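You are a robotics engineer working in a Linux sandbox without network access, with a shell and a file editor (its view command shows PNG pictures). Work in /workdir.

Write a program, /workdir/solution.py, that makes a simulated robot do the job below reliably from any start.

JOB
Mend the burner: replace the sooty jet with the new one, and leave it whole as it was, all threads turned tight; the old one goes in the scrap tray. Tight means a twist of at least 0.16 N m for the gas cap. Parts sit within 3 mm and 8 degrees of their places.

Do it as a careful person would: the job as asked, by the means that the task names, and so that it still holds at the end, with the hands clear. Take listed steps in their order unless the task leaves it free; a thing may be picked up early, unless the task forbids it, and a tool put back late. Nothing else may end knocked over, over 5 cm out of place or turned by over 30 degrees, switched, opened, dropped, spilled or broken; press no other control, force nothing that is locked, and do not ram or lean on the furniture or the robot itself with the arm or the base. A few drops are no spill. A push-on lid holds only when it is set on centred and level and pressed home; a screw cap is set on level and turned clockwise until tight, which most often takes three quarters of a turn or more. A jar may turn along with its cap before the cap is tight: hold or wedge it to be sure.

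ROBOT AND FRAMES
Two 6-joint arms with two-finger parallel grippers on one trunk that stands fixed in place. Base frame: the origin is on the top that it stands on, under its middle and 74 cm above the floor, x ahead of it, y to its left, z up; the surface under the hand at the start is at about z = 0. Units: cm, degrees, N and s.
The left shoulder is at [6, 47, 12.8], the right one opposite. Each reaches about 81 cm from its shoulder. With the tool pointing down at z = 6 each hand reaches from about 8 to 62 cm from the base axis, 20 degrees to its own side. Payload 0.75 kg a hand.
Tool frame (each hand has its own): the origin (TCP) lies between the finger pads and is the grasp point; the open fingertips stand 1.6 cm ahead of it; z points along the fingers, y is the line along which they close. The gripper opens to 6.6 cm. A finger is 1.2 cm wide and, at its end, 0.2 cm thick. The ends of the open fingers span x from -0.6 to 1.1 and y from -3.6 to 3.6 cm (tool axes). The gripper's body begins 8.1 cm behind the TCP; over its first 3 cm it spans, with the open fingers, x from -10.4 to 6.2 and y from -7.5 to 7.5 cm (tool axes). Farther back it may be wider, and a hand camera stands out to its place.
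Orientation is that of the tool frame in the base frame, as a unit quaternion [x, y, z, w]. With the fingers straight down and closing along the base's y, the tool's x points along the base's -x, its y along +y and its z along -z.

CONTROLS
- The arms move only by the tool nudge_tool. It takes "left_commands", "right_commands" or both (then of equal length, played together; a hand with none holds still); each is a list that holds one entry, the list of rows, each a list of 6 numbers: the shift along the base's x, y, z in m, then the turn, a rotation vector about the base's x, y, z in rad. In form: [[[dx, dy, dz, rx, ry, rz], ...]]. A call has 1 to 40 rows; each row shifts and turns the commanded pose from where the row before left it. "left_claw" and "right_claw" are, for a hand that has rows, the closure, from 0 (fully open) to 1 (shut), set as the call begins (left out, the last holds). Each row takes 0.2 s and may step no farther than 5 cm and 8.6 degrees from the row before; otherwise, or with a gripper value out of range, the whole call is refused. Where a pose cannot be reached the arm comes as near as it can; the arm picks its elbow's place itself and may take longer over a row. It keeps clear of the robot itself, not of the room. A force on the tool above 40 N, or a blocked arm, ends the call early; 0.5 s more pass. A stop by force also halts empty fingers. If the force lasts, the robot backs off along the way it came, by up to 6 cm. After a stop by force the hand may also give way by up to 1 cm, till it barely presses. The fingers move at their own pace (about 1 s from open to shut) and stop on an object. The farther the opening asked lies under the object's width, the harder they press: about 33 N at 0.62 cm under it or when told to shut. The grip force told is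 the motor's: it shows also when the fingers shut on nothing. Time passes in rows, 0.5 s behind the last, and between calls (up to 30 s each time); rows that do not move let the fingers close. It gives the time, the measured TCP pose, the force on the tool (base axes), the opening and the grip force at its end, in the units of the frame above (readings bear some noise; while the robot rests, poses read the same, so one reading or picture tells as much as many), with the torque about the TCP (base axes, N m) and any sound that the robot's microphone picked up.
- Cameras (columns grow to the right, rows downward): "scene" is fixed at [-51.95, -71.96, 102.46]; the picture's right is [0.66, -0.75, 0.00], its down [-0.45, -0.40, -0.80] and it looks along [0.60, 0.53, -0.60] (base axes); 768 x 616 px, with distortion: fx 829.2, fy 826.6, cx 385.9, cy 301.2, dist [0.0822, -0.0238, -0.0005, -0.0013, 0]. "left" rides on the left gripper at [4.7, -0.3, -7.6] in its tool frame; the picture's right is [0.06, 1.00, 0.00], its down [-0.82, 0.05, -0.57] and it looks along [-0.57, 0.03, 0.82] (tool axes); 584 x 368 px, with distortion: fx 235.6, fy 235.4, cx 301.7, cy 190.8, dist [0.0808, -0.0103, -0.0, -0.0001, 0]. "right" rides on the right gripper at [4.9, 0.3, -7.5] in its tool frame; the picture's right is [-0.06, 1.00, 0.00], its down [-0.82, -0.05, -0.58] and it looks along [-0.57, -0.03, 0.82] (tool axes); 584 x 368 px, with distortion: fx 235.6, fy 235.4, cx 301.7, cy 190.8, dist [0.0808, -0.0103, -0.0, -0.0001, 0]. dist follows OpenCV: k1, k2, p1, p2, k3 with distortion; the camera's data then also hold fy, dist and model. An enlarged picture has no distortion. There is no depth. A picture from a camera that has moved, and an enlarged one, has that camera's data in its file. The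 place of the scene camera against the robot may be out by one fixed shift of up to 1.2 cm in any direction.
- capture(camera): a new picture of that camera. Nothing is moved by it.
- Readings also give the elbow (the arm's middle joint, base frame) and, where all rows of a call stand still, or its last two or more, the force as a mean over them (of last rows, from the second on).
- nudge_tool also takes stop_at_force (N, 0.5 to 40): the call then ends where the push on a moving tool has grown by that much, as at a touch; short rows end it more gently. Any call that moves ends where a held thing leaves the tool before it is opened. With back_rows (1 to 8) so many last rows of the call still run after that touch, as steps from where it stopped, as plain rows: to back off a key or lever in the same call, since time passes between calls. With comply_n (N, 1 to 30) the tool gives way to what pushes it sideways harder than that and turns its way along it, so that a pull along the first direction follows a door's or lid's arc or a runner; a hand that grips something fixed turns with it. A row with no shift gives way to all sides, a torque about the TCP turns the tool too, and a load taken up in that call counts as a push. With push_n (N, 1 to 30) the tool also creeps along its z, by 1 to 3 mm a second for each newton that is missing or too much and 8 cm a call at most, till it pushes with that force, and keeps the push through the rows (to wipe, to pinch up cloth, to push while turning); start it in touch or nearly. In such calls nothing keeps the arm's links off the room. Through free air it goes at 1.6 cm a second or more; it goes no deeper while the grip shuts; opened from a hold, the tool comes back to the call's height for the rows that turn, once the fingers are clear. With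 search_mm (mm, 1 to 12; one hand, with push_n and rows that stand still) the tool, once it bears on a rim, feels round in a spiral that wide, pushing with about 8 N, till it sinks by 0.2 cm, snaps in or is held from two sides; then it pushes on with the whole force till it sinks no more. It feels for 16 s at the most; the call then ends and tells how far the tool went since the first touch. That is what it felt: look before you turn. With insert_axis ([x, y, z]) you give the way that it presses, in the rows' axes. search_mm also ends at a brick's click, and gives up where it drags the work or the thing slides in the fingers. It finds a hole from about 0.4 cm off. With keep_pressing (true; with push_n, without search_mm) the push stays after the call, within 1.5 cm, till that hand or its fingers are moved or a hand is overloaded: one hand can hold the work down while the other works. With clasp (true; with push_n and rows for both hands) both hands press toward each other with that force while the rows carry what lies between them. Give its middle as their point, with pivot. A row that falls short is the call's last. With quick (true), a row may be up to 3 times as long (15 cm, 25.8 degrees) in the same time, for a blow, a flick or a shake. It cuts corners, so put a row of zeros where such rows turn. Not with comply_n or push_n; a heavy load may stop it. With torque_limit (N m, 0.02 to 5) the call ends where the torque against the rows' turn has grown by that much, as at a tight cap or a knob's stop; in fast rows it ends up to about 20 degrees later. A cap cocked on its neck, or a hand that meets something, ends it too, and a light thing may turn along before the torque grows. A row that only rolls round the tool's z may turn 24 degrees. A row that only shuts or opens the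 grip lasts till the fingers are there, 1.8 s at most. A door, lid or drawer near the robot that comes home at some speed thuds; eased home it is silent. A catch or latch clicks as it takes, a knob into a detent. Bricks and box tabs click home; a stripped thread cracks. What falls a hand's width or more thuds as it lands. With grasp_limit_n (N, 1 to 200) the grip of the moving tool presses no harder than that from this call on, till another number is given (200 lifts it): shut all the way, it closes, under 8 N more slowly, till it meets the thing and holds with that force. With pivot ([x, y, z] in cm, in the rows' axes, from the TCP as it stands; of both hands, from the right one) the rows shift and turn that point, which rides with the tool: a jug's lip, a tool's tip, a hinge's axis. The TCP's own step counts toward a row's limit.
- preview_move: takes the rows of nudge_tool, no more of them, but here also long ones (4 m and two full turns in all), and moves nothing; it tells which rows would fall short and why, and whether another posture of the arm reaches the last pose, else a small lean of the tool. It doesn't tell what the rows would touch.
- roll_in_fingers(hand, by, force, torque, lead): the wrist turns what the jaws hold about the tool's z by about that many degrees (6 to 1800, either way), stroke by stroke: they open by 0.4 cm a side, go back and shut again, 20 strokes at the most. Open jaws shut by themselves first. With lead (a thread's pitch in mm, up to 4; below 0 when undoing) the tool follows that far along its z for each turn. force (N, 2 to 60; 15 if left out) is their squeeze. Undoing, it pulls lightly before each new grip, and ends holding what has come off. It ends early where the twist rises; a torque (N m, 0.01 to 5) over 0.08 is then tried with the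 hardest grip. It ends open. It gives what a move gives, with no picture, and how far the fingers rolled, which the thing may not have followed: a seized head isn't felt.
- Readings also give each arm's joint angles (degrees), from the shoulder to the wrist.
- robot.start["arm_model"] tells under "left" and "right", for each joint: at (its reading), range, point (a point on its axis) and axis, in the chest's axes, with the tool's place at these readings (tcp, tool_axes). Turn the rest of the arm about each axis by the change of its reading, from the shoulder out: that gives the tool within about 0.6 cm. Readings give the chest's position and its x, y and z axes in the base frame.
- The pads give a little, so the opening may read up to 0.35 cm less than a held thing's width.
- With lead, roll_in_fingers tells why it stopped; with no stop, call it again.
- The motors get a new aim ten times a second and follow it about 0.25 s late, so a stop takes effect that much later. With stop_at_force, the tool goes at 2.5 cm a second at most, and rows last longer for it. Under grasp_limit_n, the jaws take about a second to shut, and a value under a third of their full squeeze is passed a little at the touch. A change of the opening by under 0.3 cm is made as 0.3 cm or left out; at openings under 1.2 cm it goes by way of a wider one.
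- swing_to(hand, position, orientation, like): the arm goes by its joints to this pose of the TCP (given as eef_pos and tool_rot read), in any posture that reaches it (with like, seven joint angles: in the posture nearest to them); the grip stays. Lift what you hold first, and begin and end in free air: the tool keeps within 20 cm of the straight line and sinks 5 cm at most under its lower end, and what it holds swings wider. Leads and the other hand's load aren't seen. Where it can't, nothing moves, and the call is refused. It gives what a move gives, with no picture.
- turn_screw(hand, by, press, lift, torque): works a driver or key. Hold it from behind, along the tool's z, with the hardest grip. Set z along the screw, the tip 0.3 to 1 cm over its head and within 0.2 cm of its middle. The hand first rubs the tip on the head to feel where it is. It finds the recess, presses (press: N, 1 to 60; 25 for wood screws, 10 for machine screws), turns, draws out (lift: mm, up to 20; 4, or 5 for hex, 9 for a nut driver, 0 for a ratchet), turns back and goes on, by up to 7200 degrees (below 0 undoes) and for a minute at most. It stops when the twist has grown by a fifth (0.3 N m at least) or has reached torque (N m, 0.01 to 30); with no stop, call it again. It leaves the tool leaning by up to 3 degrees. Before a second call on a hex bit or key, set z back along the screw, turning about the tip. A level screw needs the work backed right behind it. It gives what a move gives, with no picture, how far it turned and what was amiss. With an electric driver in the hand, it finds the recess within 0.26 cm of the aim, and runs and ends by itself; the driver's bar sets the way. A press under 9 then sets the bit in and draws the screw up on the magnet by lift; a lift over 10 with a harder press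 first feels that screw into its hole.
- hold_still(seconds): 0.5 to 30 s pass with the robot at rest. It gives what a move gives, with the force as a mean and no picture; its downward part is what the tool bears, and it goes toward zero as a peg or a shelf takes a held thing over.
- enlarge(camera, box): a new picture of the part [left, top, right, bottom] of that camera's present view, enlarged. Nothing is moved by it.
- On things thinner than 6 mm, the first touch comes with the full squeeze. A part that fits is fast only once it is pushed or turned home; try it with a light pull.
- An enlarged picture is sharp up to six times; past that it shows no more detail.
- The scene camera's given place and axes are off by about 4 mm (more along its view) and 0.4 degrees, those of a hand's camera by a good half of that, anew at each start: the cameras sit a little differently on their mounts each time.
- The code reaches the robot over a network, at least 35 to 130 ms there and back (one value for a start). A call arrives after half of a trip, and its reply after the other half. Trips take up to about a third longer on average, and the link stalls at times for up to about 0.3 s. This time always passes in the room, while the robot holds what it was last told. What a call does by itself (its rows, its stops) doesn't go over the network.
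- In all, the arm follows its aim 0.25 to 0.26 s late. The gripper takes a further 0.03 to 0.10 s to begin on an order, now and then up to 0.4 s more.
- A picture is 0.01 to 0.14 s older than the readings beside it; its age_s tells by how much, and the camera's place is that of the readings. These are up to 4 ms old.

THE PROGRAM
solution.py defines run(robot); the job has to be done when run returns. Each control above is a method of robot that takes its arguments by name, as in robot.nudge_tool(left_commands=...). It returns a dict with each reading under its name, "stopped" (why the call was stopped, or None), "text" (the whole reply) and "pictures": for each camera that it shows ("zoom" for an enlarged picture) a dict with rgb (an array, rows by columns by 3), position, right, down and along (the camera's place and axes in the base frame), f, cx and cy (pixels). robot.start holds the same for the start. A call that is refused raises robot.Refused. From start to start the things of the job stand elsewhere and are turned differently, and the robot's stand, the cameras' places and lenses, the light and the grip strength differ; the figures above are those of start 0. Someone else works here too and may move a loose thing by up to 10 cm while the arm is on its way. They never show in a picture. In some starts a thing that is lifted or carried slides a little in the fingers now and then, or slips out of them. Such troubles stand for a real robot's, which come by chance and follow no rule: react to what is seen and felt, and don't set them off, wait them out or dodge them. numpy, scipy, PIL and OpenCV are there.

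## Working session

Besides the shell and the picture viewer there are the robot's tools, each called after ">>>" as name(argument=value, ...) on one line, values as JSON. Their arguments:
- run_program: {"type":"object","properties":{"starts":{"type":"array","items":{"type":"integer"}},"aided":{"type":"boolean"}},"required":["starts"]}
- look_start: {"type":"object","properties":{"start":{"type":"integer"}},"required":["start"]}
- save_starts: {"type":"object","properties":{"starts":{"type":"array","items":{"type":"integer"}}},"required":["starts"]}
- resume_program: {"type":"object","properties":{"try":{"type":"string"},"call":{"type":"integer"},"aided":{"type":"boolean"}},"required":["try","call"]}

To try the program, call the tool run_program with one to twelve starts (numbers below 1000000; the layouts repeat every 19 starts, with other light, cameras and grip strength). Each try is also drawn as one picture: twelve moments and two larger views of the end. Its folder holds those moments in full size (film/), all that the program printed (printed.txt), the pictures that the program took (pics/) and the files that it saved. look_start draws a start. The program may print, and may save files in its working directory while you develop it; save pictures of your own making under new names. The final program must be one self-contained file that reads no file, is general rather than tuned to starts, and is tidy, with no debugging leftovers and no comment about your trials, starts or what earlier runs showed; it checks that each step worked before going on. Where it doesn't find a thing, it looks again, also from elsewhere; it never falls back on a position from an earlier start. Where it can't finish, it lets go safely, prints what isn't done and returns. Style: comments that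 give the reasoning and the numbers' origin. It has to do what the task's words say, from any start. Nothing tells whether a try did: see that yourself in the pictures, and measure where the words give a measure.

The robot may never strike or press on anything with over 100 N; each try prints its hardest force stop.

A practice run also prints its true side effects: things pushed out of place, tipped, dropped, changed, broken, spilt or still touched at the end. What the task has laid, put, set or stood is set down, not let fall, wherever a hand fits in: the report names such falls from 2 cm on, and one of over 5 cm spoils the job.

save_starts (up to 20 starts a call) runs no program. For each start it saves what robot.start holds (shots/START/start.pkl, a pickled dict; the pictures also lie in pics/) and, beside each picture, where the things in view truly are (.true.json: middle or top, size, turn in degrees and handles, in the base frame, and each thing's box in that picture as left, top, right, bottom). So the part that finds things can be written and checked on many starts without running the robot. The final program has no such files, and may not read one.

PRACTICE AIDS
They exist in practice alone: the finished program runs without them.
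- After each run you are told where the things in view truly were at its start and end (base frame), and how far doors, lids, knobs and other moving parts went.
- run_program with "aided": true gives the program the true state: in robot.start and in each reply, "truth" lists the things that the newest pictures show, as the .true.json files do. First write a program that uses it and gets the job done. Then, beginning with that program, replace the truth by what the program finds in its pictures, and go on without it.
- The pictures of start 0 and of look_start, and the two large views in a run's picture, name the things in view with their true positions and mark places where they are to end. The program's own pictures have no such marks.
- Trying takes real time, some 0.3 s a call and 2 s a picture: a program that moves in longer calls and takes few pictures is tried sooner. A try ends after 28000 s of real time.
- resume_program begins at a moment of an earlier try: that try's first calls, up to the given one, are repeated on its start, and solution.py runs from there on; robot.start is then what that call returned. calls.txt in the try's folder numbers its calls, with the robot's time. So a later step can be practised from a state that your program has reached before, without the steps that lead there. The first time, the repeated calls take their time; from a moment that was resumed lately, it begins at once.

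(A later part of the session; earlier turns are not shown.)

View /workdir/runs/045_start600/film.png

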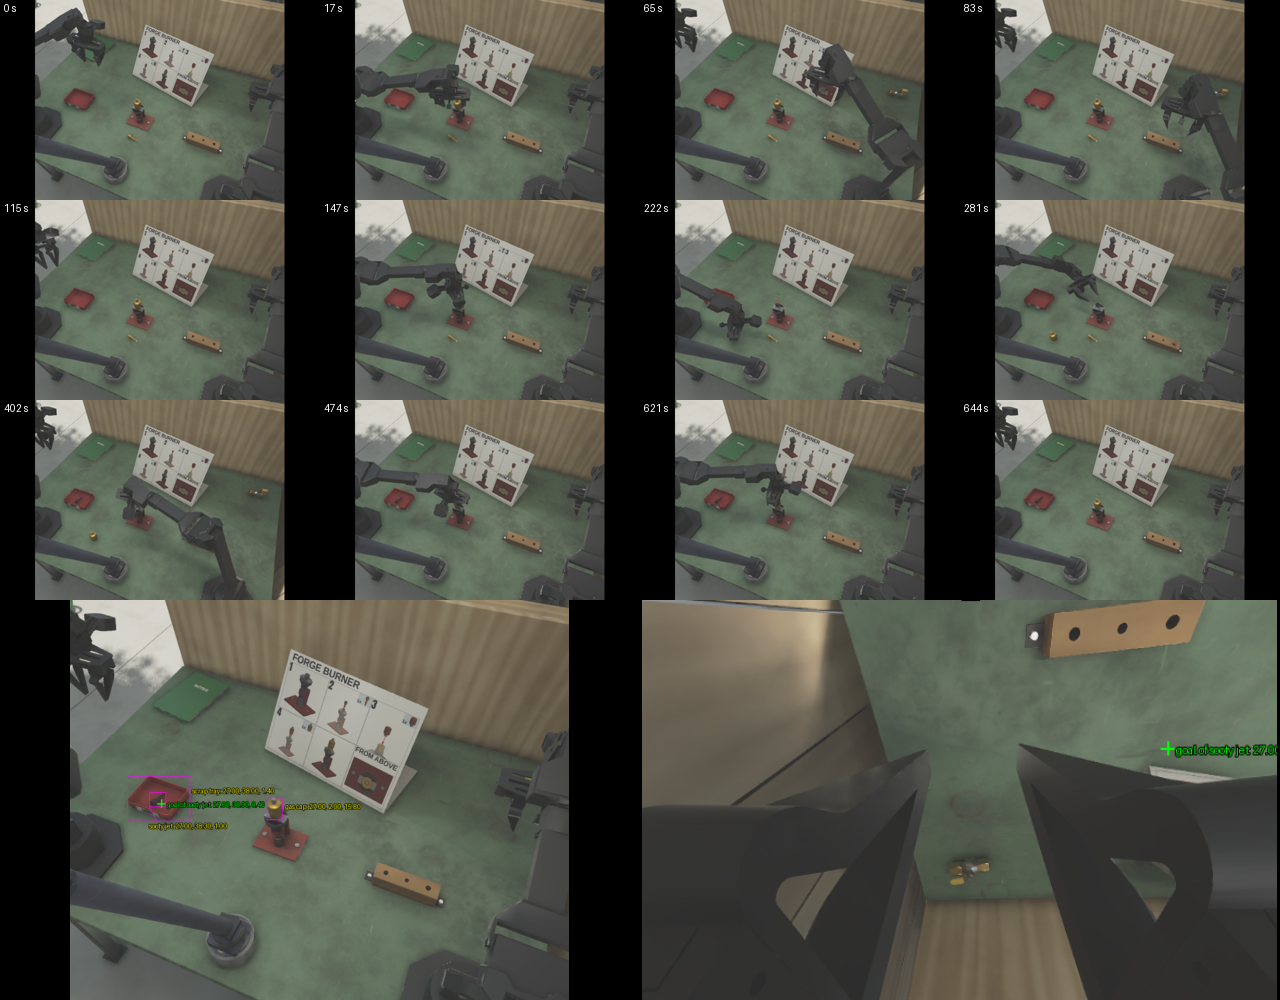

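```bash
cd /workdir; sed -n 620,1010p solution.py
```

```text
def difference(T, T0):
    """The shift (cm) and turn (degrees) that lead from T0 to T."""
    return np.r_[T[:3, 3] - T0[:3, 3], np.degrees(rotvec(T[:3, :3] @ T0[:3, :3].T))]


def between(T0, T, share):
    d = share * difference(T, T0)
    return shifted(turned(T0, np.radians(d[3:]), T0[:3, 3]), d[:3])


def paced(poses, cm, degrees):
    """Poses along a finely sampled path, one a row, no farther apart than cm and degrees, with a
    soft start and end."""
    steps = np.array([difference(b, a) for a, b in zip(poses, poses[1:])])
    rows = np.maximum(np.linalg.norm(steps[:, :3], axis=1) / cm, np.linalg.norm(steps[:, 3:], axis=1) / degrees)
    done = np.r_[0, np.cumsum(rows + 1e-9)]
    n = int(np.ceil(done[-1] + 1.2))
    speed = np.minimum(1, 0.4 * np.minimum(np.arange(n) + 1, n - np.arange(n)))
    at = np.interp(np.cumsum(speed) / speed.sum() * done[-1], done, np.arange(len(poses)))
    return [between(poses[k], poses[k + 1], a - k) for a in at for k in [min(int(a), len(poses) - 2)]]


def route(chain, start, end, clearance, margin):
    """Postures that lead from start to end, or None. clearance gives the least gap for each of an
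    array of postures. The way keeps a margin (cm), and less only near an end that is itself closer."""
    ends = np.array([start, end])
    at_ends = clearance(ends)
    weights = np.array([0.7, 0.7, 0.6, 0.3, 0.35, 0.15])     # cm at the hand for one degree

    def apart(a, b):
        return np.linalg.norm((a - b) * weights, axis=-1)

    def free(q):
        wanted = np.minimum(margin, (at_ends - 0.2 + margin / 30 * apart(q[:, None], ends)).min(1))
        return clearance(q) >= wanted

    def line(a, b):
        return np.linspace(a, b, 2 + int(apart(a, b) / 1.5))

    if free(line(start, end)).all():
        return line(start, end)
    # Two trees grow from the ends till they meet: through postures above and behind the ends, then
    # through random ones, the nearest first.
    rng, tools = np.random.default_rng(0), chain.forward(ends)
    above = np.vstack([shifted(backed(tools, back), up * Z) for back in (0, 6) for up in (4, 9, 16)])
    batches = [chain.solve(above)] + [start + rng.random((80, 1)) * (end - start) + rng.normal(0, spread, (80, 6))
                                      for spread in (10, 20, 35, 50)]
    trees = [(start, None)], [(end, None)]
    for tries in batches:
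        tries = tries[free(tries) & (chain.slack(tries) > 4)]
        for q in tries[np.argsort(apart(tries, start) + apart(tries, end))]:
            links = []
            for tree in trees:
                nearest = sorted(tree[1:], key=lambda node: apart(node[0], q))[:2]
                parent = next((node for node in tree[:1] + nearest if free(line(node[0], q)).all()), None)
                if parent:
                    tree.append((q, parent))
                    links.append(tree[-1])
            if len(links) == 2:
                halves = [[], []]
                for half, node in zip(halves, links):
                    while node:
                        half.append(node[0])
                        node = node[1]
                corners = halves[0][::-1] + halves[1][1:]
                return np.vstack([line(a, b) for a, b in zip(corners, corners[1:])])
    return None


FULL_GRIP = 200     # as a limit of the grip's force, this lifts the limit


class Failed(Exception):
    """A step of the job could not be done."""


class Lost(Failed):
    """The part in the hand has slipped out."""


class Stuck(Failed):
    """A part does not follow a light pull."""


class Arm:
    """An arm with its hand and camera. Tool poses are true ones, as far as its errors are learned."""
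    OPEN = 6.6
    # A joint rests short of its command: by YIELD degrees for each cm of the weight's lever, and by
    # its friction whichever way it ran last, which at the shoulder grows with the lever. These are the
    # mean and half the difference of a joint's miss when a posture is reached from the two sides.
    YIELD = np.array([0, 0.026, 0.012, 0.045, 0.015, 0])
    FRICTION, LOADED_FRICTION = np.array([0.14, 0.25, 0.39, 0.17, 0.23, 0.17]), np.array([0, 0.017, 0, 0, 0, 0])
    # After running this many degrees one way a joint is surely past its sticking.
    RUN_UP = np.array([0.7, 1.0, 1.0, 1.0, 1.0, 1.0])

    def __init__(self, robot, side):
        self.robot, self.side = robot, side
        model, chest = robot.start["arm_model"][side], np.array(robot.start["chest position"])
        self.told, self.chain = Chain(model, chest), Chain(model, chest)
        self.load = self.hold = None        # the part in the fingers, and its pose in the tool's frame
        self.sightings = []                 # postures, each with the burner's pose in the tool's frame
        self.errors = np.zeros(18)          # as learned from these
        self.note(robot.start)
        self.forget_aim()
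        self.lens = Picture(robot.start["pictures"][side])
        self.mount = self.told_mount = inv(self.told.forward(self.q)) @ self.lens.camera

    @property
    def tool(self):
        return self.chain.forward(self.q)

    def note(self, reply):
        axes = Rotation.from_quat(reply[f"{self.side}_tool_rot"]).as_matrix()
        self.opening = reply[f"{self.side}_opening"]
        self.twist = axes[:, 2] @ reply[f"{self.side}_ft_torque"]
        self.note_pose(pose(reply[f"{self.side}_eef_pos"], axes))

    def note_pose(self, reading):
        self.q = self.told.solve(reading)
        if self.load:
            self.load.pose = self.tool @ self.hold

    def forget_aim(self):
        """The robot doesn't tell its command (aim), so that is kept track of. A stop sets it to what
        holds the arm where it is. meant is the posture that it should lead to, way how each joint ran last."""
        self.aim = self.q + 0.85 * self.YIELD * self.told.levers(self.q)
        self.meant, self.way, self.doubt = self.q, np.zeros(6), np.ones(6)

    def correct_aim(self, gain):
        """Puts a share of the last miss, in free air, down to the aim not being where it was thought.
        A joint that has hardly run may only be sticking."""
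        miss = self.q - self.meant
        telling = (np.abs(self.way) > 0.4) | (np.abs(miss) > self.RUN_UP)
        self.aim = self.aim + np.maximum(gain, self.doubt) * miss * telling
        self.doubt[telling] /= 2

    def send(self, steps, **options):
        """Plays steps (cm and degrees); False if the arm was stopped."""
        rows = [np.r_[step[:3] / 100, np.radians(step[3:])].tolist() for step in steps]
        for first in range(0, len(rows), 40):
            reply = self.robot.nudge_tool(**{f"{self.side}_commands": [rows[first:first + 40]]}, **options)
            self.note(reply)
            if reply["stopped"]:
                self.forget_aim()
                if self.load:       # the stop may have been a slip: let the fingers show it
                    self.note(self.robot.hold_still(seconds=0.8))
            if self.load and self.opening < self.load.width / 2:
                self.load = None
                raise Lost("a part has slipped out of the fingers")
            if reply["stopped"]:
                return False
        return True

    def play(self, *legs, cm=3.5, degrees=7.5, **options):
        """Runs along each leg, a list of postures, with a short halt after it. The rows' steps keep
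        within the 5 cm and 8.6 degrees allowed."""
        steps = []
        for leg in legs:
            aims = [self.aim]
            for q, lever in zip(leg, self.told.levers(leg)):
                self.way, self.meant = np.clip(self.way + (q - self.meant) / 0.15, -1, 1), q
                aims.append(q + self.YIELD * lever + self.way * (self.FRICTION + self.LOADED_FRICTION * np.abs(lever)))
            poses = self.told.forward(np.array(aims))
            poses = [poses[0]] + paced(poses, cm, degrees)
            steps += [difference(b, a) for a, b in zip(poses, poses[1:])] + [np.zeros(6)]
            self.aim = aims[-1]
        return self.send(steps, **options)

    def balls(self):
        hand = hand_balls(self.opening)
        if not self.load:
            return hand
        axis = np.linspace(0.6, self.load.length - 0.6, 4)[:, None] * Z
        return np.vstack([hand, np.c_[apply(self.hold, axis), np.full(4, self.load.width / 2 + 0.2)]])

    def travel(self, q, scene):
        """Goes to a posture round whatever is in the way."""
        hand = self.balls()
        for margin in (3, 1.5, 0.7, 0.7):
            way = route(self.chain, self.meant, q, lambda p: gaps(*self.chain.balls(p, hand), scene).min(-1), margin)
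            if way is not None and self.play(way):
                return self.correct_aim(0.3)
        raise Failed(f"the {self.side} arm finds no free way")

    def glide(self, T, cm=0.8, **options):
        """Takes the tool to T in a straight line."""
        start = self.chain.forward(self.meant)
        line = np.array([between(start, T, share) for share in np.linspace(0, 1, 13)[1:]])
        return self.play(self.chain.solve(line), cm=cm, degrees=3, **options)

    def home_in(self, T, back, tolerance, point=np.zeros(3), tries=5, touch=None):
        """Brings a point of the tool to where T puts it, coming from the shift back. The joints
        stick and then jump, so small corrections don't work; but the same run-up ends at about the
        same place, so it is repeated with the mean miss made up for. A push of touch (N) ends it,
        but only over the last half: before that the joints' friction turns round, which reads alike."""
        line = self.chain.solve(np.array([shifted(T, share * back) for share in (1, 0.6, 0.45, 0.3, 0.15, 0)]))
        away = line[0] - line[-1]
        line[0] += np.where(away < -0.1 * self.RUN_UP, -1, 1) * np.maximum(self.RUN_UP - np.abs(away), 0)
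        retreat = np.linspace(self.meant, line[0], 6)
        for gain in (0.7, 0.5, 0.4, 0.3, 0.3)[:tries]:
            if not self.play(retreat, line[:3] if touch else line, cm=1.0, degrees=3):
                return
            if touch and not self.play(line[3:], cm=1.0, degrees=3, stop_at_force=touch):
                return
            self.correct_aim(gain)
            retreat = line[::-1]
            miss = apply(self.tool, point) - apply(T, point)
            along = miss @ unit(back)
            if (np.linalg.norm(miss - along * unit(back)) < tolerance and abs(along) < 0.05 + tolerance
                    and np.linalg.norm(difference(self.tool, T)[3:]) < 1.2):
                return

    def feel_in(self):
        """Feels for the hole under the held part, and pushes the part down into it. The parts slide in
        freely, so a light push will do."""
        if self.send([np.zeros(6)] * 2, push_n=6, search_mm=3, insert_axis=[0, 0, -1]):
            # A search that finds nothing leaves the aim astray; a stop at a touch brings it back.
            self.send([np.r_[-0.3 * Z, 0, 0, 0]] * 4, stop_at_force=1)
        self.forget_aim()

    def roll(self, degrees, advance=0.0, step=22, **options):
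        """Turns the last joint alone, while the tool advances (cm) along its z. A row that only rolls
        may step 24 degrees."""
        n = int(np.ceil(abs(degrees) / step))
        T = self.told.forward(self.aim)
        before, self.aim = self.aim, self.told.solve(shifted(T, advance * T[:3, 2])) + degrees * np.eye(6)[5]
        self.meant = self.meant + self.aim - before
        return self.send([np.r_[advance * T[:3, 2], degrees * T[:3, 2]] / n] * n + [np.zeros(6)], **options)

    def jaws(self, opening, force=FULL_GRIP):
        self.load = None
        closure = float(np.clip(1 - opening / self.OPEN, 0, 1))
        self.send([np.zeros(6)] * 2, **{f"{self.side}_claw": closure}, grasp_limit_n=force)

    def shut_on(self, width, force=FULL_GRIP):
        """True if the fingers stop at that width; the pads give, and a hexagon is wider by 15 %
        across its corners."""
        self.jaws(0, force)
        return width - 0.4 < self.opening < width + 0.3

    def picture(self, point=None, radius=0.0):
        """A picture of the hand's camera: the whole view, or enlarged to a radius (cm) round a point."""
        if point is None:
            picture = Picture(self.robot.capture(camera=self.side)["pictures"][self.side])
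        else:
            lens = self.lens
            lens.camera = self.tool @ self.mount
            share = np.clip(2 * radius * lens.f[0] / max(lens.depth(point), 1) / lens.size[1], 1 / 6, 1)
            size = (share * lens.size).astype(int)
            corner = np.clip(lens.project(point) - size / 2, 0, lens.size - size).astype(int)
            reply = self.robot.enlarge(camera=self.side, box=np.r_[corner, corner + size].tolist())
            picture = Picture(reply["pictures"]["zoom"])
        # A picture gives the hand's pose with more digits than the readings do.
        self.note_pose(picture.camera @ inv(self.told_mount))
        picture.camera = self.tool @ self.mount
        return picture

    def find_fingers(self, scene):
        """Learns from the open fingertips how the camera truly sits on its mount, to about 0.2 mm."""
        tips, T = 1.6 * Z, self.tool
        picture = self.picture(apply(T, tips), 3.2)
        T = self.tool
        view = unit(apply(T, tips) - picture.eye)       # the camera's place is least sure along its view
        guesses = [(shifted(T, cm * view), 0.25, 0.25) for cm in np.linspace(-1.2, 1.2, 9)]
        found = best_fit(picture, fingers(self.opening), tips, guesses, scene, 0.9, tries=5)
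        if found.support > 0.8:
            self.mount = inv(found.pose) @ picture.camera
        return found.support > 0.8


def calibrate(arms, burner):
    """Sets the arms' errors, and the place of the upright burner, so that all sightings agree."""
    # What is known of the errors (see Chain.set_errors) beforehand. Most of the degrees that the task
    # tells of lie in the three wrist joints; the foot sits about 3 mm lower, and the hand is as much
    # shorter, than the robot's model has them. A sighting is good to 0.5 mm and 0.15 degrees.
    mean = np.r_[np.zeros(6), 0, 0, -0.33, np.zeros(3), 0, 0, -0.28, np.zeros(3)]
    spread = np.r_[0.5, 0.4, 0.4, 2.5, 2.5, 2.5, 0.55, 0.3, 0.2, 0.3, 0.3, 0.01, 0.06, 0.06, 0.12, 0.25, 0.25, 0.1]
    arms = [arm for arm in arms if arm.sightings]
    first, yaw = burner.pose[:2, 3].copy(), heading(burner.pose[:, 0])

    def misfit(x):
        burner.pose = pose((*(first + 5 * x[:2]), 0), turn(Z, yaw + 10 * x[2]))
        misses = []
        for arm, errors in zip(arms, x[3:].reshape(-1, 18)):
            arm.errors = mean + spread * errors
            arm.chain.set_errors(arm.errors)
            for q, seen in arm.sightings:
                D = inv(burner.pose) @ arm.chain.forward(q) @ seen
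                misses += [(apply(D, burner.pivot) - burner.pivot) / 0.05, np.degrees(rotvec(D)) / 0.15]
        # The inverse hyperbolic sine tames a bad sighting.
        return np.r_[2 * np.arcsinh(np.ravel(misses) / 2), x]

    misfit(least_squares(misfit, np.zeros(3 + 18 * len(arms)), max_nfev=15).x)


# ------------------------------------------------------------------------------------------------
# The bench: what is where, and how to find out.
# ------------------------------------------------------------------------------------------------
SEEN = 0.62     # a fit counts if this share of the outline is found; shade and glare may hide a third
PLAIN = 20      # the weight of a fit that has 40 points of outline, all found, or more points and some missing
DOWN = np.diag([-1.0, 1, -1])       # the tool's axes with the fingers straight down


class Thing:
    """Something on the bench; its pose is None till it has been seen."""

    def __init__(self, name, pieces, material, height, radius, blob):
        """Its middle is at that height and it fits in that radius round it. From above it shows as
        a patch of the material, blob cm wide."""
        self.name, self.pieces, self.material = name, pieces, material
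        self.pivot, self.radius, self.blob = height * Z, radius, blob
        self.pose = None

    @property
    def middle(self):
        return apply(self.pose, self.pivot)

    def guesses(self, spot, sure):
        """Poses (with their spreads) in which it may rest at a spot, in groups to be tried one after
        another. sure is how well the camera's pose is known, in cm."""
        return [[(pose((*spot[:2], 0), turn(Z, yaw)), (3, 3, sure), (2 * sure, 2 * sure, 10)) for yaw in yaws]
                for yaws in ([0], range(15, 360, 15))]


def lies(T):
    """Whether a part with this pose (or with each of some) lies rather than stands."""
    return np.abs(T[..., 2, 2]) < 0.7


def endwise(hold):
    """Whether a part with this pose in the tool's frame has the fingers at its two ends."""
    return abs(hold[1, 2]) > 0.7


class Part(Thing):
    """A loose part of the burner."""

    def __init__(self, name, pieces, material, length, width, grip, shoulder, rest, lean=0.0):
        """It is gripped across that width at the height grip, with the fingers clear of the height
        shoulder. Lying, its middle rests that high and its axis rises by lean degrees."""
        super().__init__(name, pieces, material, length / 2, length / 2 + 0.7, (length + width) / 2)
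        self.length, self.width, self.grip, self.shoulder = length, width, grip, shoulder
        self.rest, self.lean = rest, lean
        self.hexagonal = any(isinstance(piece, Hull) for piece in pieces)
        self.place = None       # the Place that it was last seen at

    def span(self, hold):
        """Its size between the fingers."""
        return self.length if endwise(hold) else self.width

    def lying(self, spot, towards):
        """Its pose lying at a spot with its top end towards a heading; its y axis points up."""
        axes = turn(Z, towards) @ turn(Y, 90 - self.lean) @ turn(Z, 90)
        return pose(spot + self.rest * Z - axes @ self.pivot, axes)

    def guesses(self, spot, sure):
        """It may lie with any heading, or stand on either end."""
        lying = [(self.lying(spot, towards), (1, 0.15 + sure, 1), (5, 20, 10)) for towards in range(0, 360, 20)]
        standing = [(pose(spot + z * Z, turn(X, over)), (1, 1, 0.1 + sure), (2, 2, 30))
                    for z, over in ((0, 0), (self.length, 180))]
        return [lying + standing]

    def leaning(self, spot):
        """Guesses in which it stands on the edge of its top end, with its other end up on the tray's wall."""
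        poses = [self.lying(spot + 1.4 * Z, towards) for towards in range(0, 360, 20)]
        return [(turned(T, np.radians(45) * T[:3, 0], apply(T, self.pivot)), (1, 0.5, 1), (15, 20, 10)) for T in poses]

    def spins(self, T):
        """The pose T at the spins that look different."""
        return spun([T], (0, 20, 40) if self.hexagonal else (0,))[0]


class Bench:
    """The things and the arms, with the ways of finding where the things are."""
    # What stands fixed round the work, drawn in by as much as the stand's place may differ: the board
    # behind, the wall on the right with its post, the trunk (foot, head and leaning mast) and the arms' feet.
    FIXED = [box("iron", 74, 90, -90, 90, 0, 90), box("iron", -50, 90, -90, -67, 0, 90),
             box("iron", -20, -2, -90, -62, 0, 90), Cone("iron", 0, 13, 4.7), box("iron", -21, -1, -8, 8, 58, 78),
             Hull("iron", [(x + dx, y, z) for x, z in ((-1, 13), (-16, 58)) for dx in (-3, 3) for y in (-3, 3)]),
             *(Cone("iron", 0, top, r, at=(6, y)) for y in (47, -47) for top, r in ((2.5, 11), (12, 7.5)))]
    # Spots that cover the bench between them, to be looked at when the scene camera gives no hint.
    SURVEY = [np.array([x, y, 0.0]) for x, y in ((22, -34), (24, -14), (38, -18), (6, -14), (44, -44),
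                                                 (25, 4), (24, 28), (38, 14), (6, 16), (44, 40))]

    def __init__(self, robot):
        self.robot = robot
        self.arms = [Arm(robot, side) for side in ("left", "right")]
        self.burner = Thing("burner", BURNER, "red", 8.0, 10.0, 9.0)
        self.rack = Thing("rack", RACK, "wood", RACK_TOP, 8.5, 6.0)
        self.tray = Thing("scrap tray", TRAY, "red", 1.5, 8.5, 10.0)
        self.leaflet = Thing("leaflet", LEAFLET, "paper", 13.0, 25.0, 30.0)
```

```bash
cd /workdir; sed -n 1010,1400p solution.py
```

```text
        self.leaflet = Thing("leaflet", LEAFLET, "paper", 13.0, 25.0, 30.0)
        self.cap = Part("gas cap", CAP, "brass", 6.07, 3.24, 2.7, 1.5, 1.62)
        self.filter = Part("gas filter", FILTER, "copper", FILTER_LENGTH, 1.57, 1.45, SPIGOT, 0.785)
        self.old_jet = Part("sooty jet", OLD_JET, "soot", JET_LENGTH, 1.6, 4.35, JET_HEAD, 0.62, 8.6)
        self.new_jet = Part("new jet", NEW_JET, "brass", JET_LENGTH, 1.6, 4.35, JET_HEAD, 0.62, 8.6)
        self.things = [self.burner, self.rack, self.tray, self.leaflet,
                       self.cap, self.filter, self.old_jet, self.new_jet]
        self.sure = 1.5         # cm by which a hand camera's pose may be off, till the arms' errors are learned
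        self.active = None      # the arm at work

    def scene(self, *without):
        return [(thing.pieces, thing.pose) for thing in self.things if thing.pose is not None and thing not in without]

    def obstacles(self, *without):
        """The scene, with stand-ins for the tall things and the rack as long as they are not found."""
        unknown = [piece for thing, piece in ((self.leaflet, box("iron", 38, 70, -45, 35, 0, TENT_TOP)),
                                              (self.cap, box("iron", 5, 50, -45, 45, 0, 6.5)),
                                              (self.burner, box("iron", 15, 38, -25, 15, 0, 19)),
                                              (self.rack, box("iron", 12, 45, -60, 50, 0, 4.5))) if thing.pose is None]
        return self.scene(*without) + [(self.FIXED + unknown, np.eye(4))]

    def others(self, arm, *without):
        """What may hide a thing from this arm's camera, or lie behind it."""
        return self.scene(*without) + ([(fingers(arm.opening), arm.tool)] if arm else [])

    def park(self, arm):
        """Takes the hand high up ahead of its shoulder, clear of everything."""
        arm.travel(arm.chain.solve(pose((30, arm.chain.shoulder[1], 32), DOWN)), self.obstacles(arm.load))

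    def travel(self, arm, q):
        """One arm works at a time, and the other waits outside its reach."""
        if self.active not in (None, arm):
            self.park(self.active)
        self.active = arm
        arm.chain.set_errors(arm.errors)        # an anchor holds for one place only
        arm.travel(q, self.obstacles(arm.load))

    def views(self, arm, point, distance, elevations):
        """Postures in which the camera has a free view of a point, clear above the fingertips."""
        tools, dip = [], 10 if arm.load else 20     # the fingertips show 22 degrees off the tool's z
        for elevation in elevations:
            for azimuth in range(0, 360, 20):
                for spin in (0, 90, 180, 270):
                    sight = turn(Z, azimuth) @ turn(Y, 90 + elevation)
                    axes = sight @ turn(Z, spin) @ turn(Y, dip)
                    eye = point - distance * sight[:, 2]
                    tools.append(pose(eye - axes @ arm.mount[:3, 3], axes))
        q = arm.chain.solve(np.array(tools))
        q = q[arm.chain.slack(q) > 8]
        hand = np.vstack([arm.balls(), hand_balls(arm.OPEN)])
        q = q[gaps(*arm.chain.balls(q, hand), self.obstacles(arm.load)).min(-1) > 3]
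        eyes = (arm.chain.forward(q) @ arm.mount)[:, :3, 3] if len(q) else np.zeros((0, 3))
        hidden = cast(self.scene(arm.load), point, eyes - point)[0]
        return q[(hidden > 1) | (hidden < 1e-6)]

    def face(self, point, distance, arms=None, choices=((65, 80), (35, 50))):
        """Points a camera at a point, with little travel, and gives its arm; None if no arm can. The
        choices are groups of elevations, the best first. The nearer arm is asked first, with some
        favour for the one at work."""
        def way(arm):
            return abs(point[1] - arm.chain.shoulder[1]) - 20 * (arm is self.active)

        for elevations in choices:
            for arm in arms or sorted(self.arms, key=way):
                q = self.views(arm, np.asarray(point, float), distance, elevations)
                if len(q):
                    self.travel(arm, q[np.argmin(np.linalg.norm(q - arm.q, axis=1) + np.abs(q[:, 3]) / 2)])
                    if not arm.load and arm.opening < arm.OPEN / 2:     # the fingers would be in the view
                        arm.jaws(arm.OPEN)
                    return arm
        return None

    def look(self, arm, picture, thing, guesses, reach, level=False, tries=2, support=SEEN, weight=0):
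        """Fits a thing in a picture, and notes its pose if the fit has that support and weight."""
        found = best_fit(picture, thing.pieces, thing.pivot, guesses, self.others(arm, thing), reach, level, tries)
        T = found.pose
        if found.support < support or found.weight < weight:
            return False
        if level and isinstance(thing, Part):
            # If a part seems to lie below the floor, it is its distance that is misjudged.
            axis = np.linspace(0, thing.length, 5)[:, None] * Z
            points = apply(T, axis)
            view, sunk = points[2] - picture.eye, self.floor(points[[0, -1]]).min() + thing.rest - 0.07 - points[2, 2]
            T = shifted(T, max(sunk, 0) * view / view[2])
            # If it seems to run through the burner or the rack, it is their edges that have been found.
            solids = [(fixed.pieces, fixed.pose) for fixed in (self.burner, self.rack) if fixed.pose is not None]
            if gaps(apply(T, axis), 0, solids).min() < -0.3:
                return False
        thing.pose = T
        return True

    def floor(self, points):
        """The height of the bench, or of the flat top of what stands on it, under each of some points."""
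        heights = np.zeros(points.shape[:-1])
        for flat, top in ((self.burner, FOOT_TOP), (self.tray, TRAY_FLOOR), (self.rack, RACK_TOP)):
            if flat.pose is not None:
                heights[flat.pieces[0].gap(apply(inv(flat.pose), points * (1, 1, 0) + 0.2 * Z)) < 0] = top
        return heights

    def patches(self, arm, picture, thing):
        """The spots of the floor at which a picture shows a patch like this thing, the best first."""
        cell = 0.4
        x, y = np.meshgrid(np.arange(-12, 66, cell), np.arange(-62, 62, cell), indexing="ij")
        grid = np.dstack([x, y, 0 * x])
        grid[..., 2] = self.floor(grid)
        points = grid + 0.8 * Z
        like = sample(picture, likeness(picture, thing.material)[0], points)
        # Leave out what known things hide, and the likeness that they have themselves (the red foot
        # looks like copper in a warm light). The tray is not taken as known: it may have been moved.
        known = self.others(arm, thing, self.tray) + [(self.FIXED, np.eye(4))]
        some = (like > 0.05) | (grid[..., 2] > 0)
        depth, material = cast(known, picture.eye, points[some] - picture.eye)
        values = like[some] * (depth > 1)
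        for behind in set(material[np.isfinite(depth) & (depth > 1)]):
            there = (material == behind) & (depth > 1)
            values[there] -= np.percentile(values[there], 80)
        like[some] = np.maximum(values, 0)
        # A patch of the right size: much likeness within it and little round it.
        inner, outer = (cv2.GaussianBlur(like, (0, 0), k * thing.blob / cell) for k in (0.25, 0.75))
        score = inner - 1.3 * outer
        peaks = (score >= cv2.dilate(score, np.ones((11, 11)))) & (score > 0.03)
        return grid[peaks][np.argsort(-score[peaks])]

    def spot(self, arm, thing, around, tried):
        """Looks for a thing within 20 cm of a spot (twice as far as someone may move it): from where the
        arm is, and then closely at each patch that has not been tried twice. It has to be in plain view,
        as a few edges can match by chance."""
        reach = thing.blob / 2
        spots = [spot for spot in self.patches(arm, arm.picture(), thing) if np.linalg.norm(spot - around) < 20]
        for spot in [spot for spot in spots if sum(np.linalg.norm(spot - old) < 1.5 for old in tried) < 2][:3]:
            tried.append(spot)
            groups = thing.guesses(spot, self.sure)
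            middle = apply(groups[0][0][0], thing.pivot)
            if isinstance(thing, Part):
                arm = self.face(middle, 14 + 2 * thing.radius) or arm
                if self.tray.pose is not None and np.linalg.norm(spot - self.tray.middle) < self.tray.radius:
                    groups[0] += thing.leaning(spot)
            zoom = arm.picture(middle, thing.radius + reach)
            if any(self.look(arm, zoom, thing, guesses, reach, True, tries=min(len(guesses), 10) + 1, weight=PLAIN)
                   for guesses in groups):
                return True
        return False

    def scene_picture(self):
        return Picture(self.robot.capture(camera="scene")["pictures"]["scene"])

    def seek(self, thing):
        """Finds a thing on the bench: where it last was, where the scene camera shows something
        like it, or anywhere."""
        last = [] if thing.pose is None else [thing.middle * (1, 1, 0)]
        thing.pose = None
        for distance in (32, 40, 24):
            tried = []
            for spot in (*last, *self.patches(None, self.scene_picture(), thing)[:3], *self.SURVEY):
                arm = self.face(spot, distance + thing.radius)
                if arm and self.spot(arm, thing, spot, tried):
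                    return
        raise Failed(f"the {thing.name} is not to be found")

    def find_leaflet(self, pictures):
        """Tries many poses for the leaflet: its face must look like paper, and what borders it not."""
        def on_face(y, up):
            """Points at some shares of the way up its face; those below 0 lie on the bench before it."""
            y, up = np.meshgrid(y, up)
            x = TENT_FOOT * (np.maximum(up, 0) - 1) + TENT_TOP * np.minimum(up, 0)
            return np.stack([x, y, TENT_TOP * np.maximum(up, 0)], -1).reshape(-1, 3)

        across, rising = np.linspace(-19.8, 19.8, 10), np.linspace(0.05, 0.95, 5)
        inside = on_face(across, rising)
        outside = np.vstack([on_face(across, [-0.04, 1.06]), on_face([-22.5, 22.5], rising)])
        maps = [np.subtract(paper, table + wood) for paper, table, wood in
                (likeness(p, "paper", "table", "wood") for p in pictures)]
        rng, best = np.random.default_rng(0), np.array([55.0, 0, 0])
        for spread in (1, 0.25, 0.08):
            tries = best + spread * rng.uniform(-1, 1, (2500, 3)) * (18, 40, 35)
            axes, origins = euler("Z", tries[:, 2:]).swapaxes(1, 2), tries[:, None] * (1, 1, 0)
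            score = sum(sign * sample(p, image, points @ axes + origins).mean(1)
                        for p, image in zip(pictures, maps) for sign, points in ((1, inside), (-1, outside)))
            best = tries[np.argmax(score)]
        if score.max() > 0.6:       # of up to 2 a picture; without a pose, a stand-in keeps the arms off it
            self.leaflet.pose = pose((*best[:2], 0), turn(Z, best[2]))

    def sight_burner(self, arm):
        """Adds a view of the whole burner to the arm's sightings, and calibrates anew."""
        whole, pivot = BURNER + [piece.raised(CAP_SEATED) for piece in CAP], 9 * Z
        reach = 2.5 / (1 + len(arm.sightings))
        picture = arm.picture(apply(self.burner.pose, pivot), 10.5 + reach)
        found = best_fit(picture, whole, pivot, [(self.burner.pose, 1.5, 3)],
                         self.others(arm, self.burner, self.cap), reach)
        if found.support > SEEN + 0.1:      # everything else is measured by these views
            arm.sightings.append((arm.q, inv(arm.tool) @ found.pose))
            calibrate(self.arms, self.burner)
            self.cap.pose = shifted(self.burner.pose, CAP_SEATED * Z)

    def learn(self, arm):
        """Looks at the bolted burner with the wrist bent in different ways, to learn the arm's errors."""
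        tried = [np.zeros(6)]
        for elevations in ((60, 70), (45, 60), (25, 35), (45, 60), (25, 45), (35, 70), (50, 60)):
            if len(arm.sightings) == 4:
                return
            q = self.views(arm, self.burner.middle, 27, elevations)
            if len(q):
                novelty = np.min([np.linalg.norm((q - p)[:, 3:], axis=1) for p in tried], axis=0)
                tried.append(q[np.argmax(np.minimum(novelty, 110) - 0.4 * np.linalg.norm(q - arm.q, axis=1))])
                self.travel(arm, tried[-1])
                self.sight_burner(arm)
        if len(arm.sightings) < 2:
            raise Failed(f"the {arm.side} camera does not make out the burner")

    def anchor(self, arm, picture, thing):
        """Fits a bolted thing, and shifts the arm's model by what is still amiss in this posture."""
        pivot = Z * (NECK_TOP if thing is self.burner else RACK_TOP)
        found = best_fit(picture, thing.pieces, pivot, [(thing.pose, 0.12, 0.2)], self.others(arm, thing), 0.4)
        if found.support > SEEN:
            D = thing.pose @ inv(found.pose)
            arm.chain.foot, picture.camera = D @ arm.chain.foot, D @ picture.camera
            if arm.load:
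                arm.load.pose = arm.tool @ arm.hold

    def survey(self):
        """Finds everything, and learns each arm's errors, before anything is touched."""
        for arm in self.arms:
            self.park(arm)
        overviews = [self.scene_picture()]
        self.seek(self.burner)
        self.cap.pose = shifted(self.burner.pose, CAP_SEATED * Z)
        for arm in sorted(self.arms, key=lambda arm: arm is not self.active):
            side = np.sign(arm.chain.shoulder[1])
            # The fingertips show best against the bare bench.
            spots = (self.burner.middle + (x, side * y, -8) for x in (0, 10, -8) for y in (18, 10, 40))
            if not any(self.face(spot, 40, [arm]) and arm.find_fingers(self.scene()) for spot in spots):
                raise Failed(f"the {arm.side} camera does not make out its fingers")
            self.learn(arm)
            self.travel(arm, arm.chain.solve(pose((26, 20 * side, 34), DOWN)))
            overviews.append(arm.picture())
        self.find_leaflet(overviews)
        self.sure = 0.15
        for thing in sorted((self.tray, self.rack, self.new_jet), key=lambda thing: thing is self.tray):
            self.seek(thing)


# ------------------------------------------------------------------------------------------------
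# Choosing grasps. A hold is a part's pose in the tool's frame. The fingers close across the part,
# whose lower end then slants from the tool's z towards its x by some angle. Only a part that lies
# too close to something for that is taken by its two ends.
# ------------------------------------------------------------------------------------------------
SLANTS = (0, -15, 15, -30, 30, -45, 45, -60, 60, -70, -80, 80, -90, -105, 105, -120, 120, -135, 135)
ATTITUDES = [turn(Y, slant + 180) for slant in SLANTS] + [np.c_[sign * Z, X, sign * Y] for sign in (1, -1)]
ALL_ROUND = range(0, 360, 15)
# How far the fingertips reach past the grasp point, how far that is moved along the part, how much
# wider than the part they open, and the cost. The later ones are for a part that lies against something.
GRIPS = ((0.7, 0, 1.8, 0), (0.5, 0, 1.4, 0.7), (0.45, 0, 0.8, 2), (0.25, 0, 0.65, 4),
         (0.35, -0.6, 0.7, 7), (0.35, 0.5, 0.7, 7))
STAND_OFF = 4.5     # from this far back the hand has its last look at a part
CLEAR = 0.35        # the hand may miss by 1.5 mm, and creep on by 2 mm as the fingers shut


class Place:
    """Where a part may be put: a table of poses (a row for each spot, a column for each spin) in
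    the frame of a host thing or of the bench. depth is how far the part is then in or over its host."""

    def __init__(self, host, table, depth=0.0, costs=0.0):
        self.host, self.table, self.depth = host, table, depth
        self.costs = np.zeros(len(table)) + costs

    @property
    def poses(self):
        return self.host.pose @ self.table if self.host else self.table

    def nearest(self, point):
        poses = self.poses[:, 0]
        return poses[np.argmin(np.linalg.norm(poses[:, :3, 3] - point, axis=1))]


def hold_for(part, axes, bite, along):
    """The hold in which a part has these axes. The fingertips' corners stay clear of its shoulder,
    or of its top end if they point that way: it may stand on its head."""
    pad = np.array([0.15, 0, 1.6 - bite])
    corners = (np.array([(-0.6, 0, 1.6), (1.0, 0, 1.6)]) - pad) @ axes[:, 2]
    if endwise(axes):
        height = part.length / 2
    elif axes[2, 2] > 0.1:
        height = min(part.grip, part.length - CLEAR - corners.max())
    else:
        height = max(part.grip, part.shoulder + CLEAR - corners.min())
    return pose(pad - (height + along * (not endwise(axes))) * axes[:, 2], axes)


def squared(hold):
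    """A hold without the spin that the part happens to have in it."""
    return respun(hold, X if endwise(hold) else Y)


class Planner(Bench):
    """Rates grasps and places by cost: 1 is a small drawback, and 10 is borne only in need."""

    def rate(self, arm, part, poses, hold, spread, depth):
        """The cost of taking or leaving a part at each of some poses with a hold, with the fingers
        opening by spread; inf where it can't be done."""
        tools = poses @ inv(hold)
        lean = np.degrees(np.arccos(np.clip(-tools[..., 2, 2], -1, 1)))
        lying = lies(poses)
        # A standing part is best seen, with its hole, when the camera is on the hand's upper side.
        cost = np.where(lying, (lean / 25) ** 2, (lean / 70) ** 2 + (2 * np.minimum(tools[..., 2, 0], 0)) ** 2)
        ok = lean < np.where(lying, 60, 100)
        if ok.any():
            T = tools[ok]
            q = arm.chain.solve(np.stack([T, backed(T, 2), backed(T, STAND_OFF), shifted(T, (depth + 3) * Z)], 1))
            slack = arm.chain.slack(q).min(1)
            cost[ok] += np.maximum(25 - slack, 0) / 10 + np.abs(q[:, 0, 3:]) @ (0.004, 0.002, 0.003)
            reached = (slack > 6) & (np.ptp(q, axis=1).max(1) < 45)
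            ok[ok], q = reached, q[reached]
        if ok.any():
            shut = hand_balls(part.span(hold))
            hand = np.vstack([hand_balls(part.span(hold) + spread), shut[shut[:, 2] > 0]])
            centres, radii = arm.chain.balls(q, hand)
            gap = gaps(centres, radii, self.obstacles(part)).min(1)
            cost[ok] += 4 * np.maximum(1 - gap / np.minimum(0.2 + 0.6 * radii, 2), 0).max(1) ** 2
            cost[ok] += 10 * (gap.min(1) < -0.12)       # only in need is the balls' margin used up
            ok[ok] = (gap + 0.2 * radii).min(1) > -0.1
        return np.where(ok, cost + 6 * endwise(hold), np.inf)

    def rate_place(self, part, place):
        """The least costs of a place by arm, attitude and spot."""
        bite, along, spread, _ = GRIPS[0]
        return place.costs + np.array([[
            self.rate(arm, part, place.poses, hold_for(part, axes, bite, along), spread, place.depth).min(1)
            for axes in ATTITUDES] for arm in self.arms])

    def free_spots(self, part):
        """Spots of the bare bench, and their costs: the more room and the less way, the better."""
        grid = np.array([(x, y, 3.0) for x in range(10, 47, 6) for y in range(-42, 43, 6)])
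        room = np.min([piece.gap(apply(inv(T), grid)) for pieces, T in self.obstacles(part) for piece in pieces], 0)
        costs = (np.maximum(14 - room, 0) / 4) ** 2 + np.linalg.norm(grid - part.middle, axis=1) / 30
        return grid[room > 6] * (1, 1, 0), costs[room > 6]

    def standing_room(self, part):
        spots, costs = self.free_spots(part)
        return Place(None, spun([pose(spot) for spot in spots], range(0, 360, 60)), costs=costs)

    def lying_room(self, part, spots=None, host=None):
        """A part is laid down 3 mm above its rest, which keeps the fingertips off the floor."""
        spots, costs = self.free_spots(part) if spots is None else (spots, np.zeros(len(spots)))
        towards = range(0, 360, 45)
        poses = [part.lying(spot + 0.3 * Z, degrees) for spot in spots for degrees in towards]
        return Place(host, spun(poses, (90, -90)), costs=np.repeat(costs, len(towards)))

    def any_room(self, arm):
        """Where a part that is badly held can be let go: just over the bench, from a hand that points down."""
        rims = np.vstack([piece.edges(100 * X, 0.3)[0] for piece in arm.load.pieces])
        height = max(1.6, *apply(arm.hold, rims)[:, 2]) + 0.2
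        spots, costs = self.free_spots(arm.load)
        tools = spun([pose(spot + height * Z, DOWN) for spot in spots], range(0, 360, 60))
        return Place(None, tools @ squared(arm.hold), costs=costs)

    def choose_grasp(self, part, place, misses):
        """The arm, its tool's pose and its opening for taking a part, and where to put the part: in
        the place if one grasp serves for both, else at a spot from which a second grasp does. After
        misses the costs are stirred, so that another grasp gets its turn."""
        depth = part.place.depth if part.place else 0.0
        standing = not lies(part.pose)
        poses = spun([part.pose if standing else respun(part.pose, Z)], ALL_ROUND)[0]
        # A hexagon is best taken by its flats; a lying one turns to them by itself.
        on_corners = np.sin(np.radians(3 * np.array(ALL_ROUND))) ** 2 * (part.hexagonal and standing)
        takes = np.array([[[
            self.rate(arm, part, poses, hold_for(part, axes, bite, along), spread, depth) + cost + on_corners
            for bite, along, spread, cost in GRIPS] for axes in ATTITUDES] for arm in self.arms])
        takes += 0.3 * np.array([arm is not self.active for arm in self.arms])[:, None, None, None]
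        takes += 3 * misses * np.random.default_rng(misses).random(takes.shape[:2] + (1, 1))
        take, leave = takes.min((2, 3)), self.rate_place(part, place).min(2)
        total = take + leave
        if total.min() > 16:        # both ends are awkward: laying it down on the way may be better
            room = self.lying_room(part)
            between_them = self.rate_place(part, room)
            detour = take[..., None] + between_them + (between_them + leave[..., None]).min((0, 1))
            if detour.min() + 2 < total.min():
                best = np.unravel_index(np.argmin(detour), detour.shape)[2]
                total, place = detour[..., best], Place(None, room.table[[best]])
        if np.isinf(total.min()):
            raise Failed(f"no grasp takes the {part.name} from where it is to where it should go")
        a, s = np.unravel_index(np.argmin(total), total.shape)
        g, k = np.unravel_index(np.argmin(takes[a, s]), takes.shape[2:])
        bite, along, spread, _ = GRIPS[g]
        hold = hold_for(part, ATTITUDES[s], bite, along)
        return self.arms[a], poses[k] @ inv(hold), part.span(hold) + spread, place

    def choose_setting(self, arm, place):
        """The tool's pose that puts the held part in a place, near the present one; None if none does.
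        If the part sits too high in the fingers for that, it is left to sink the last millimetres."""
        hold = squared(arm.hold)
        for above in (0, 0.15, 0.3):
```

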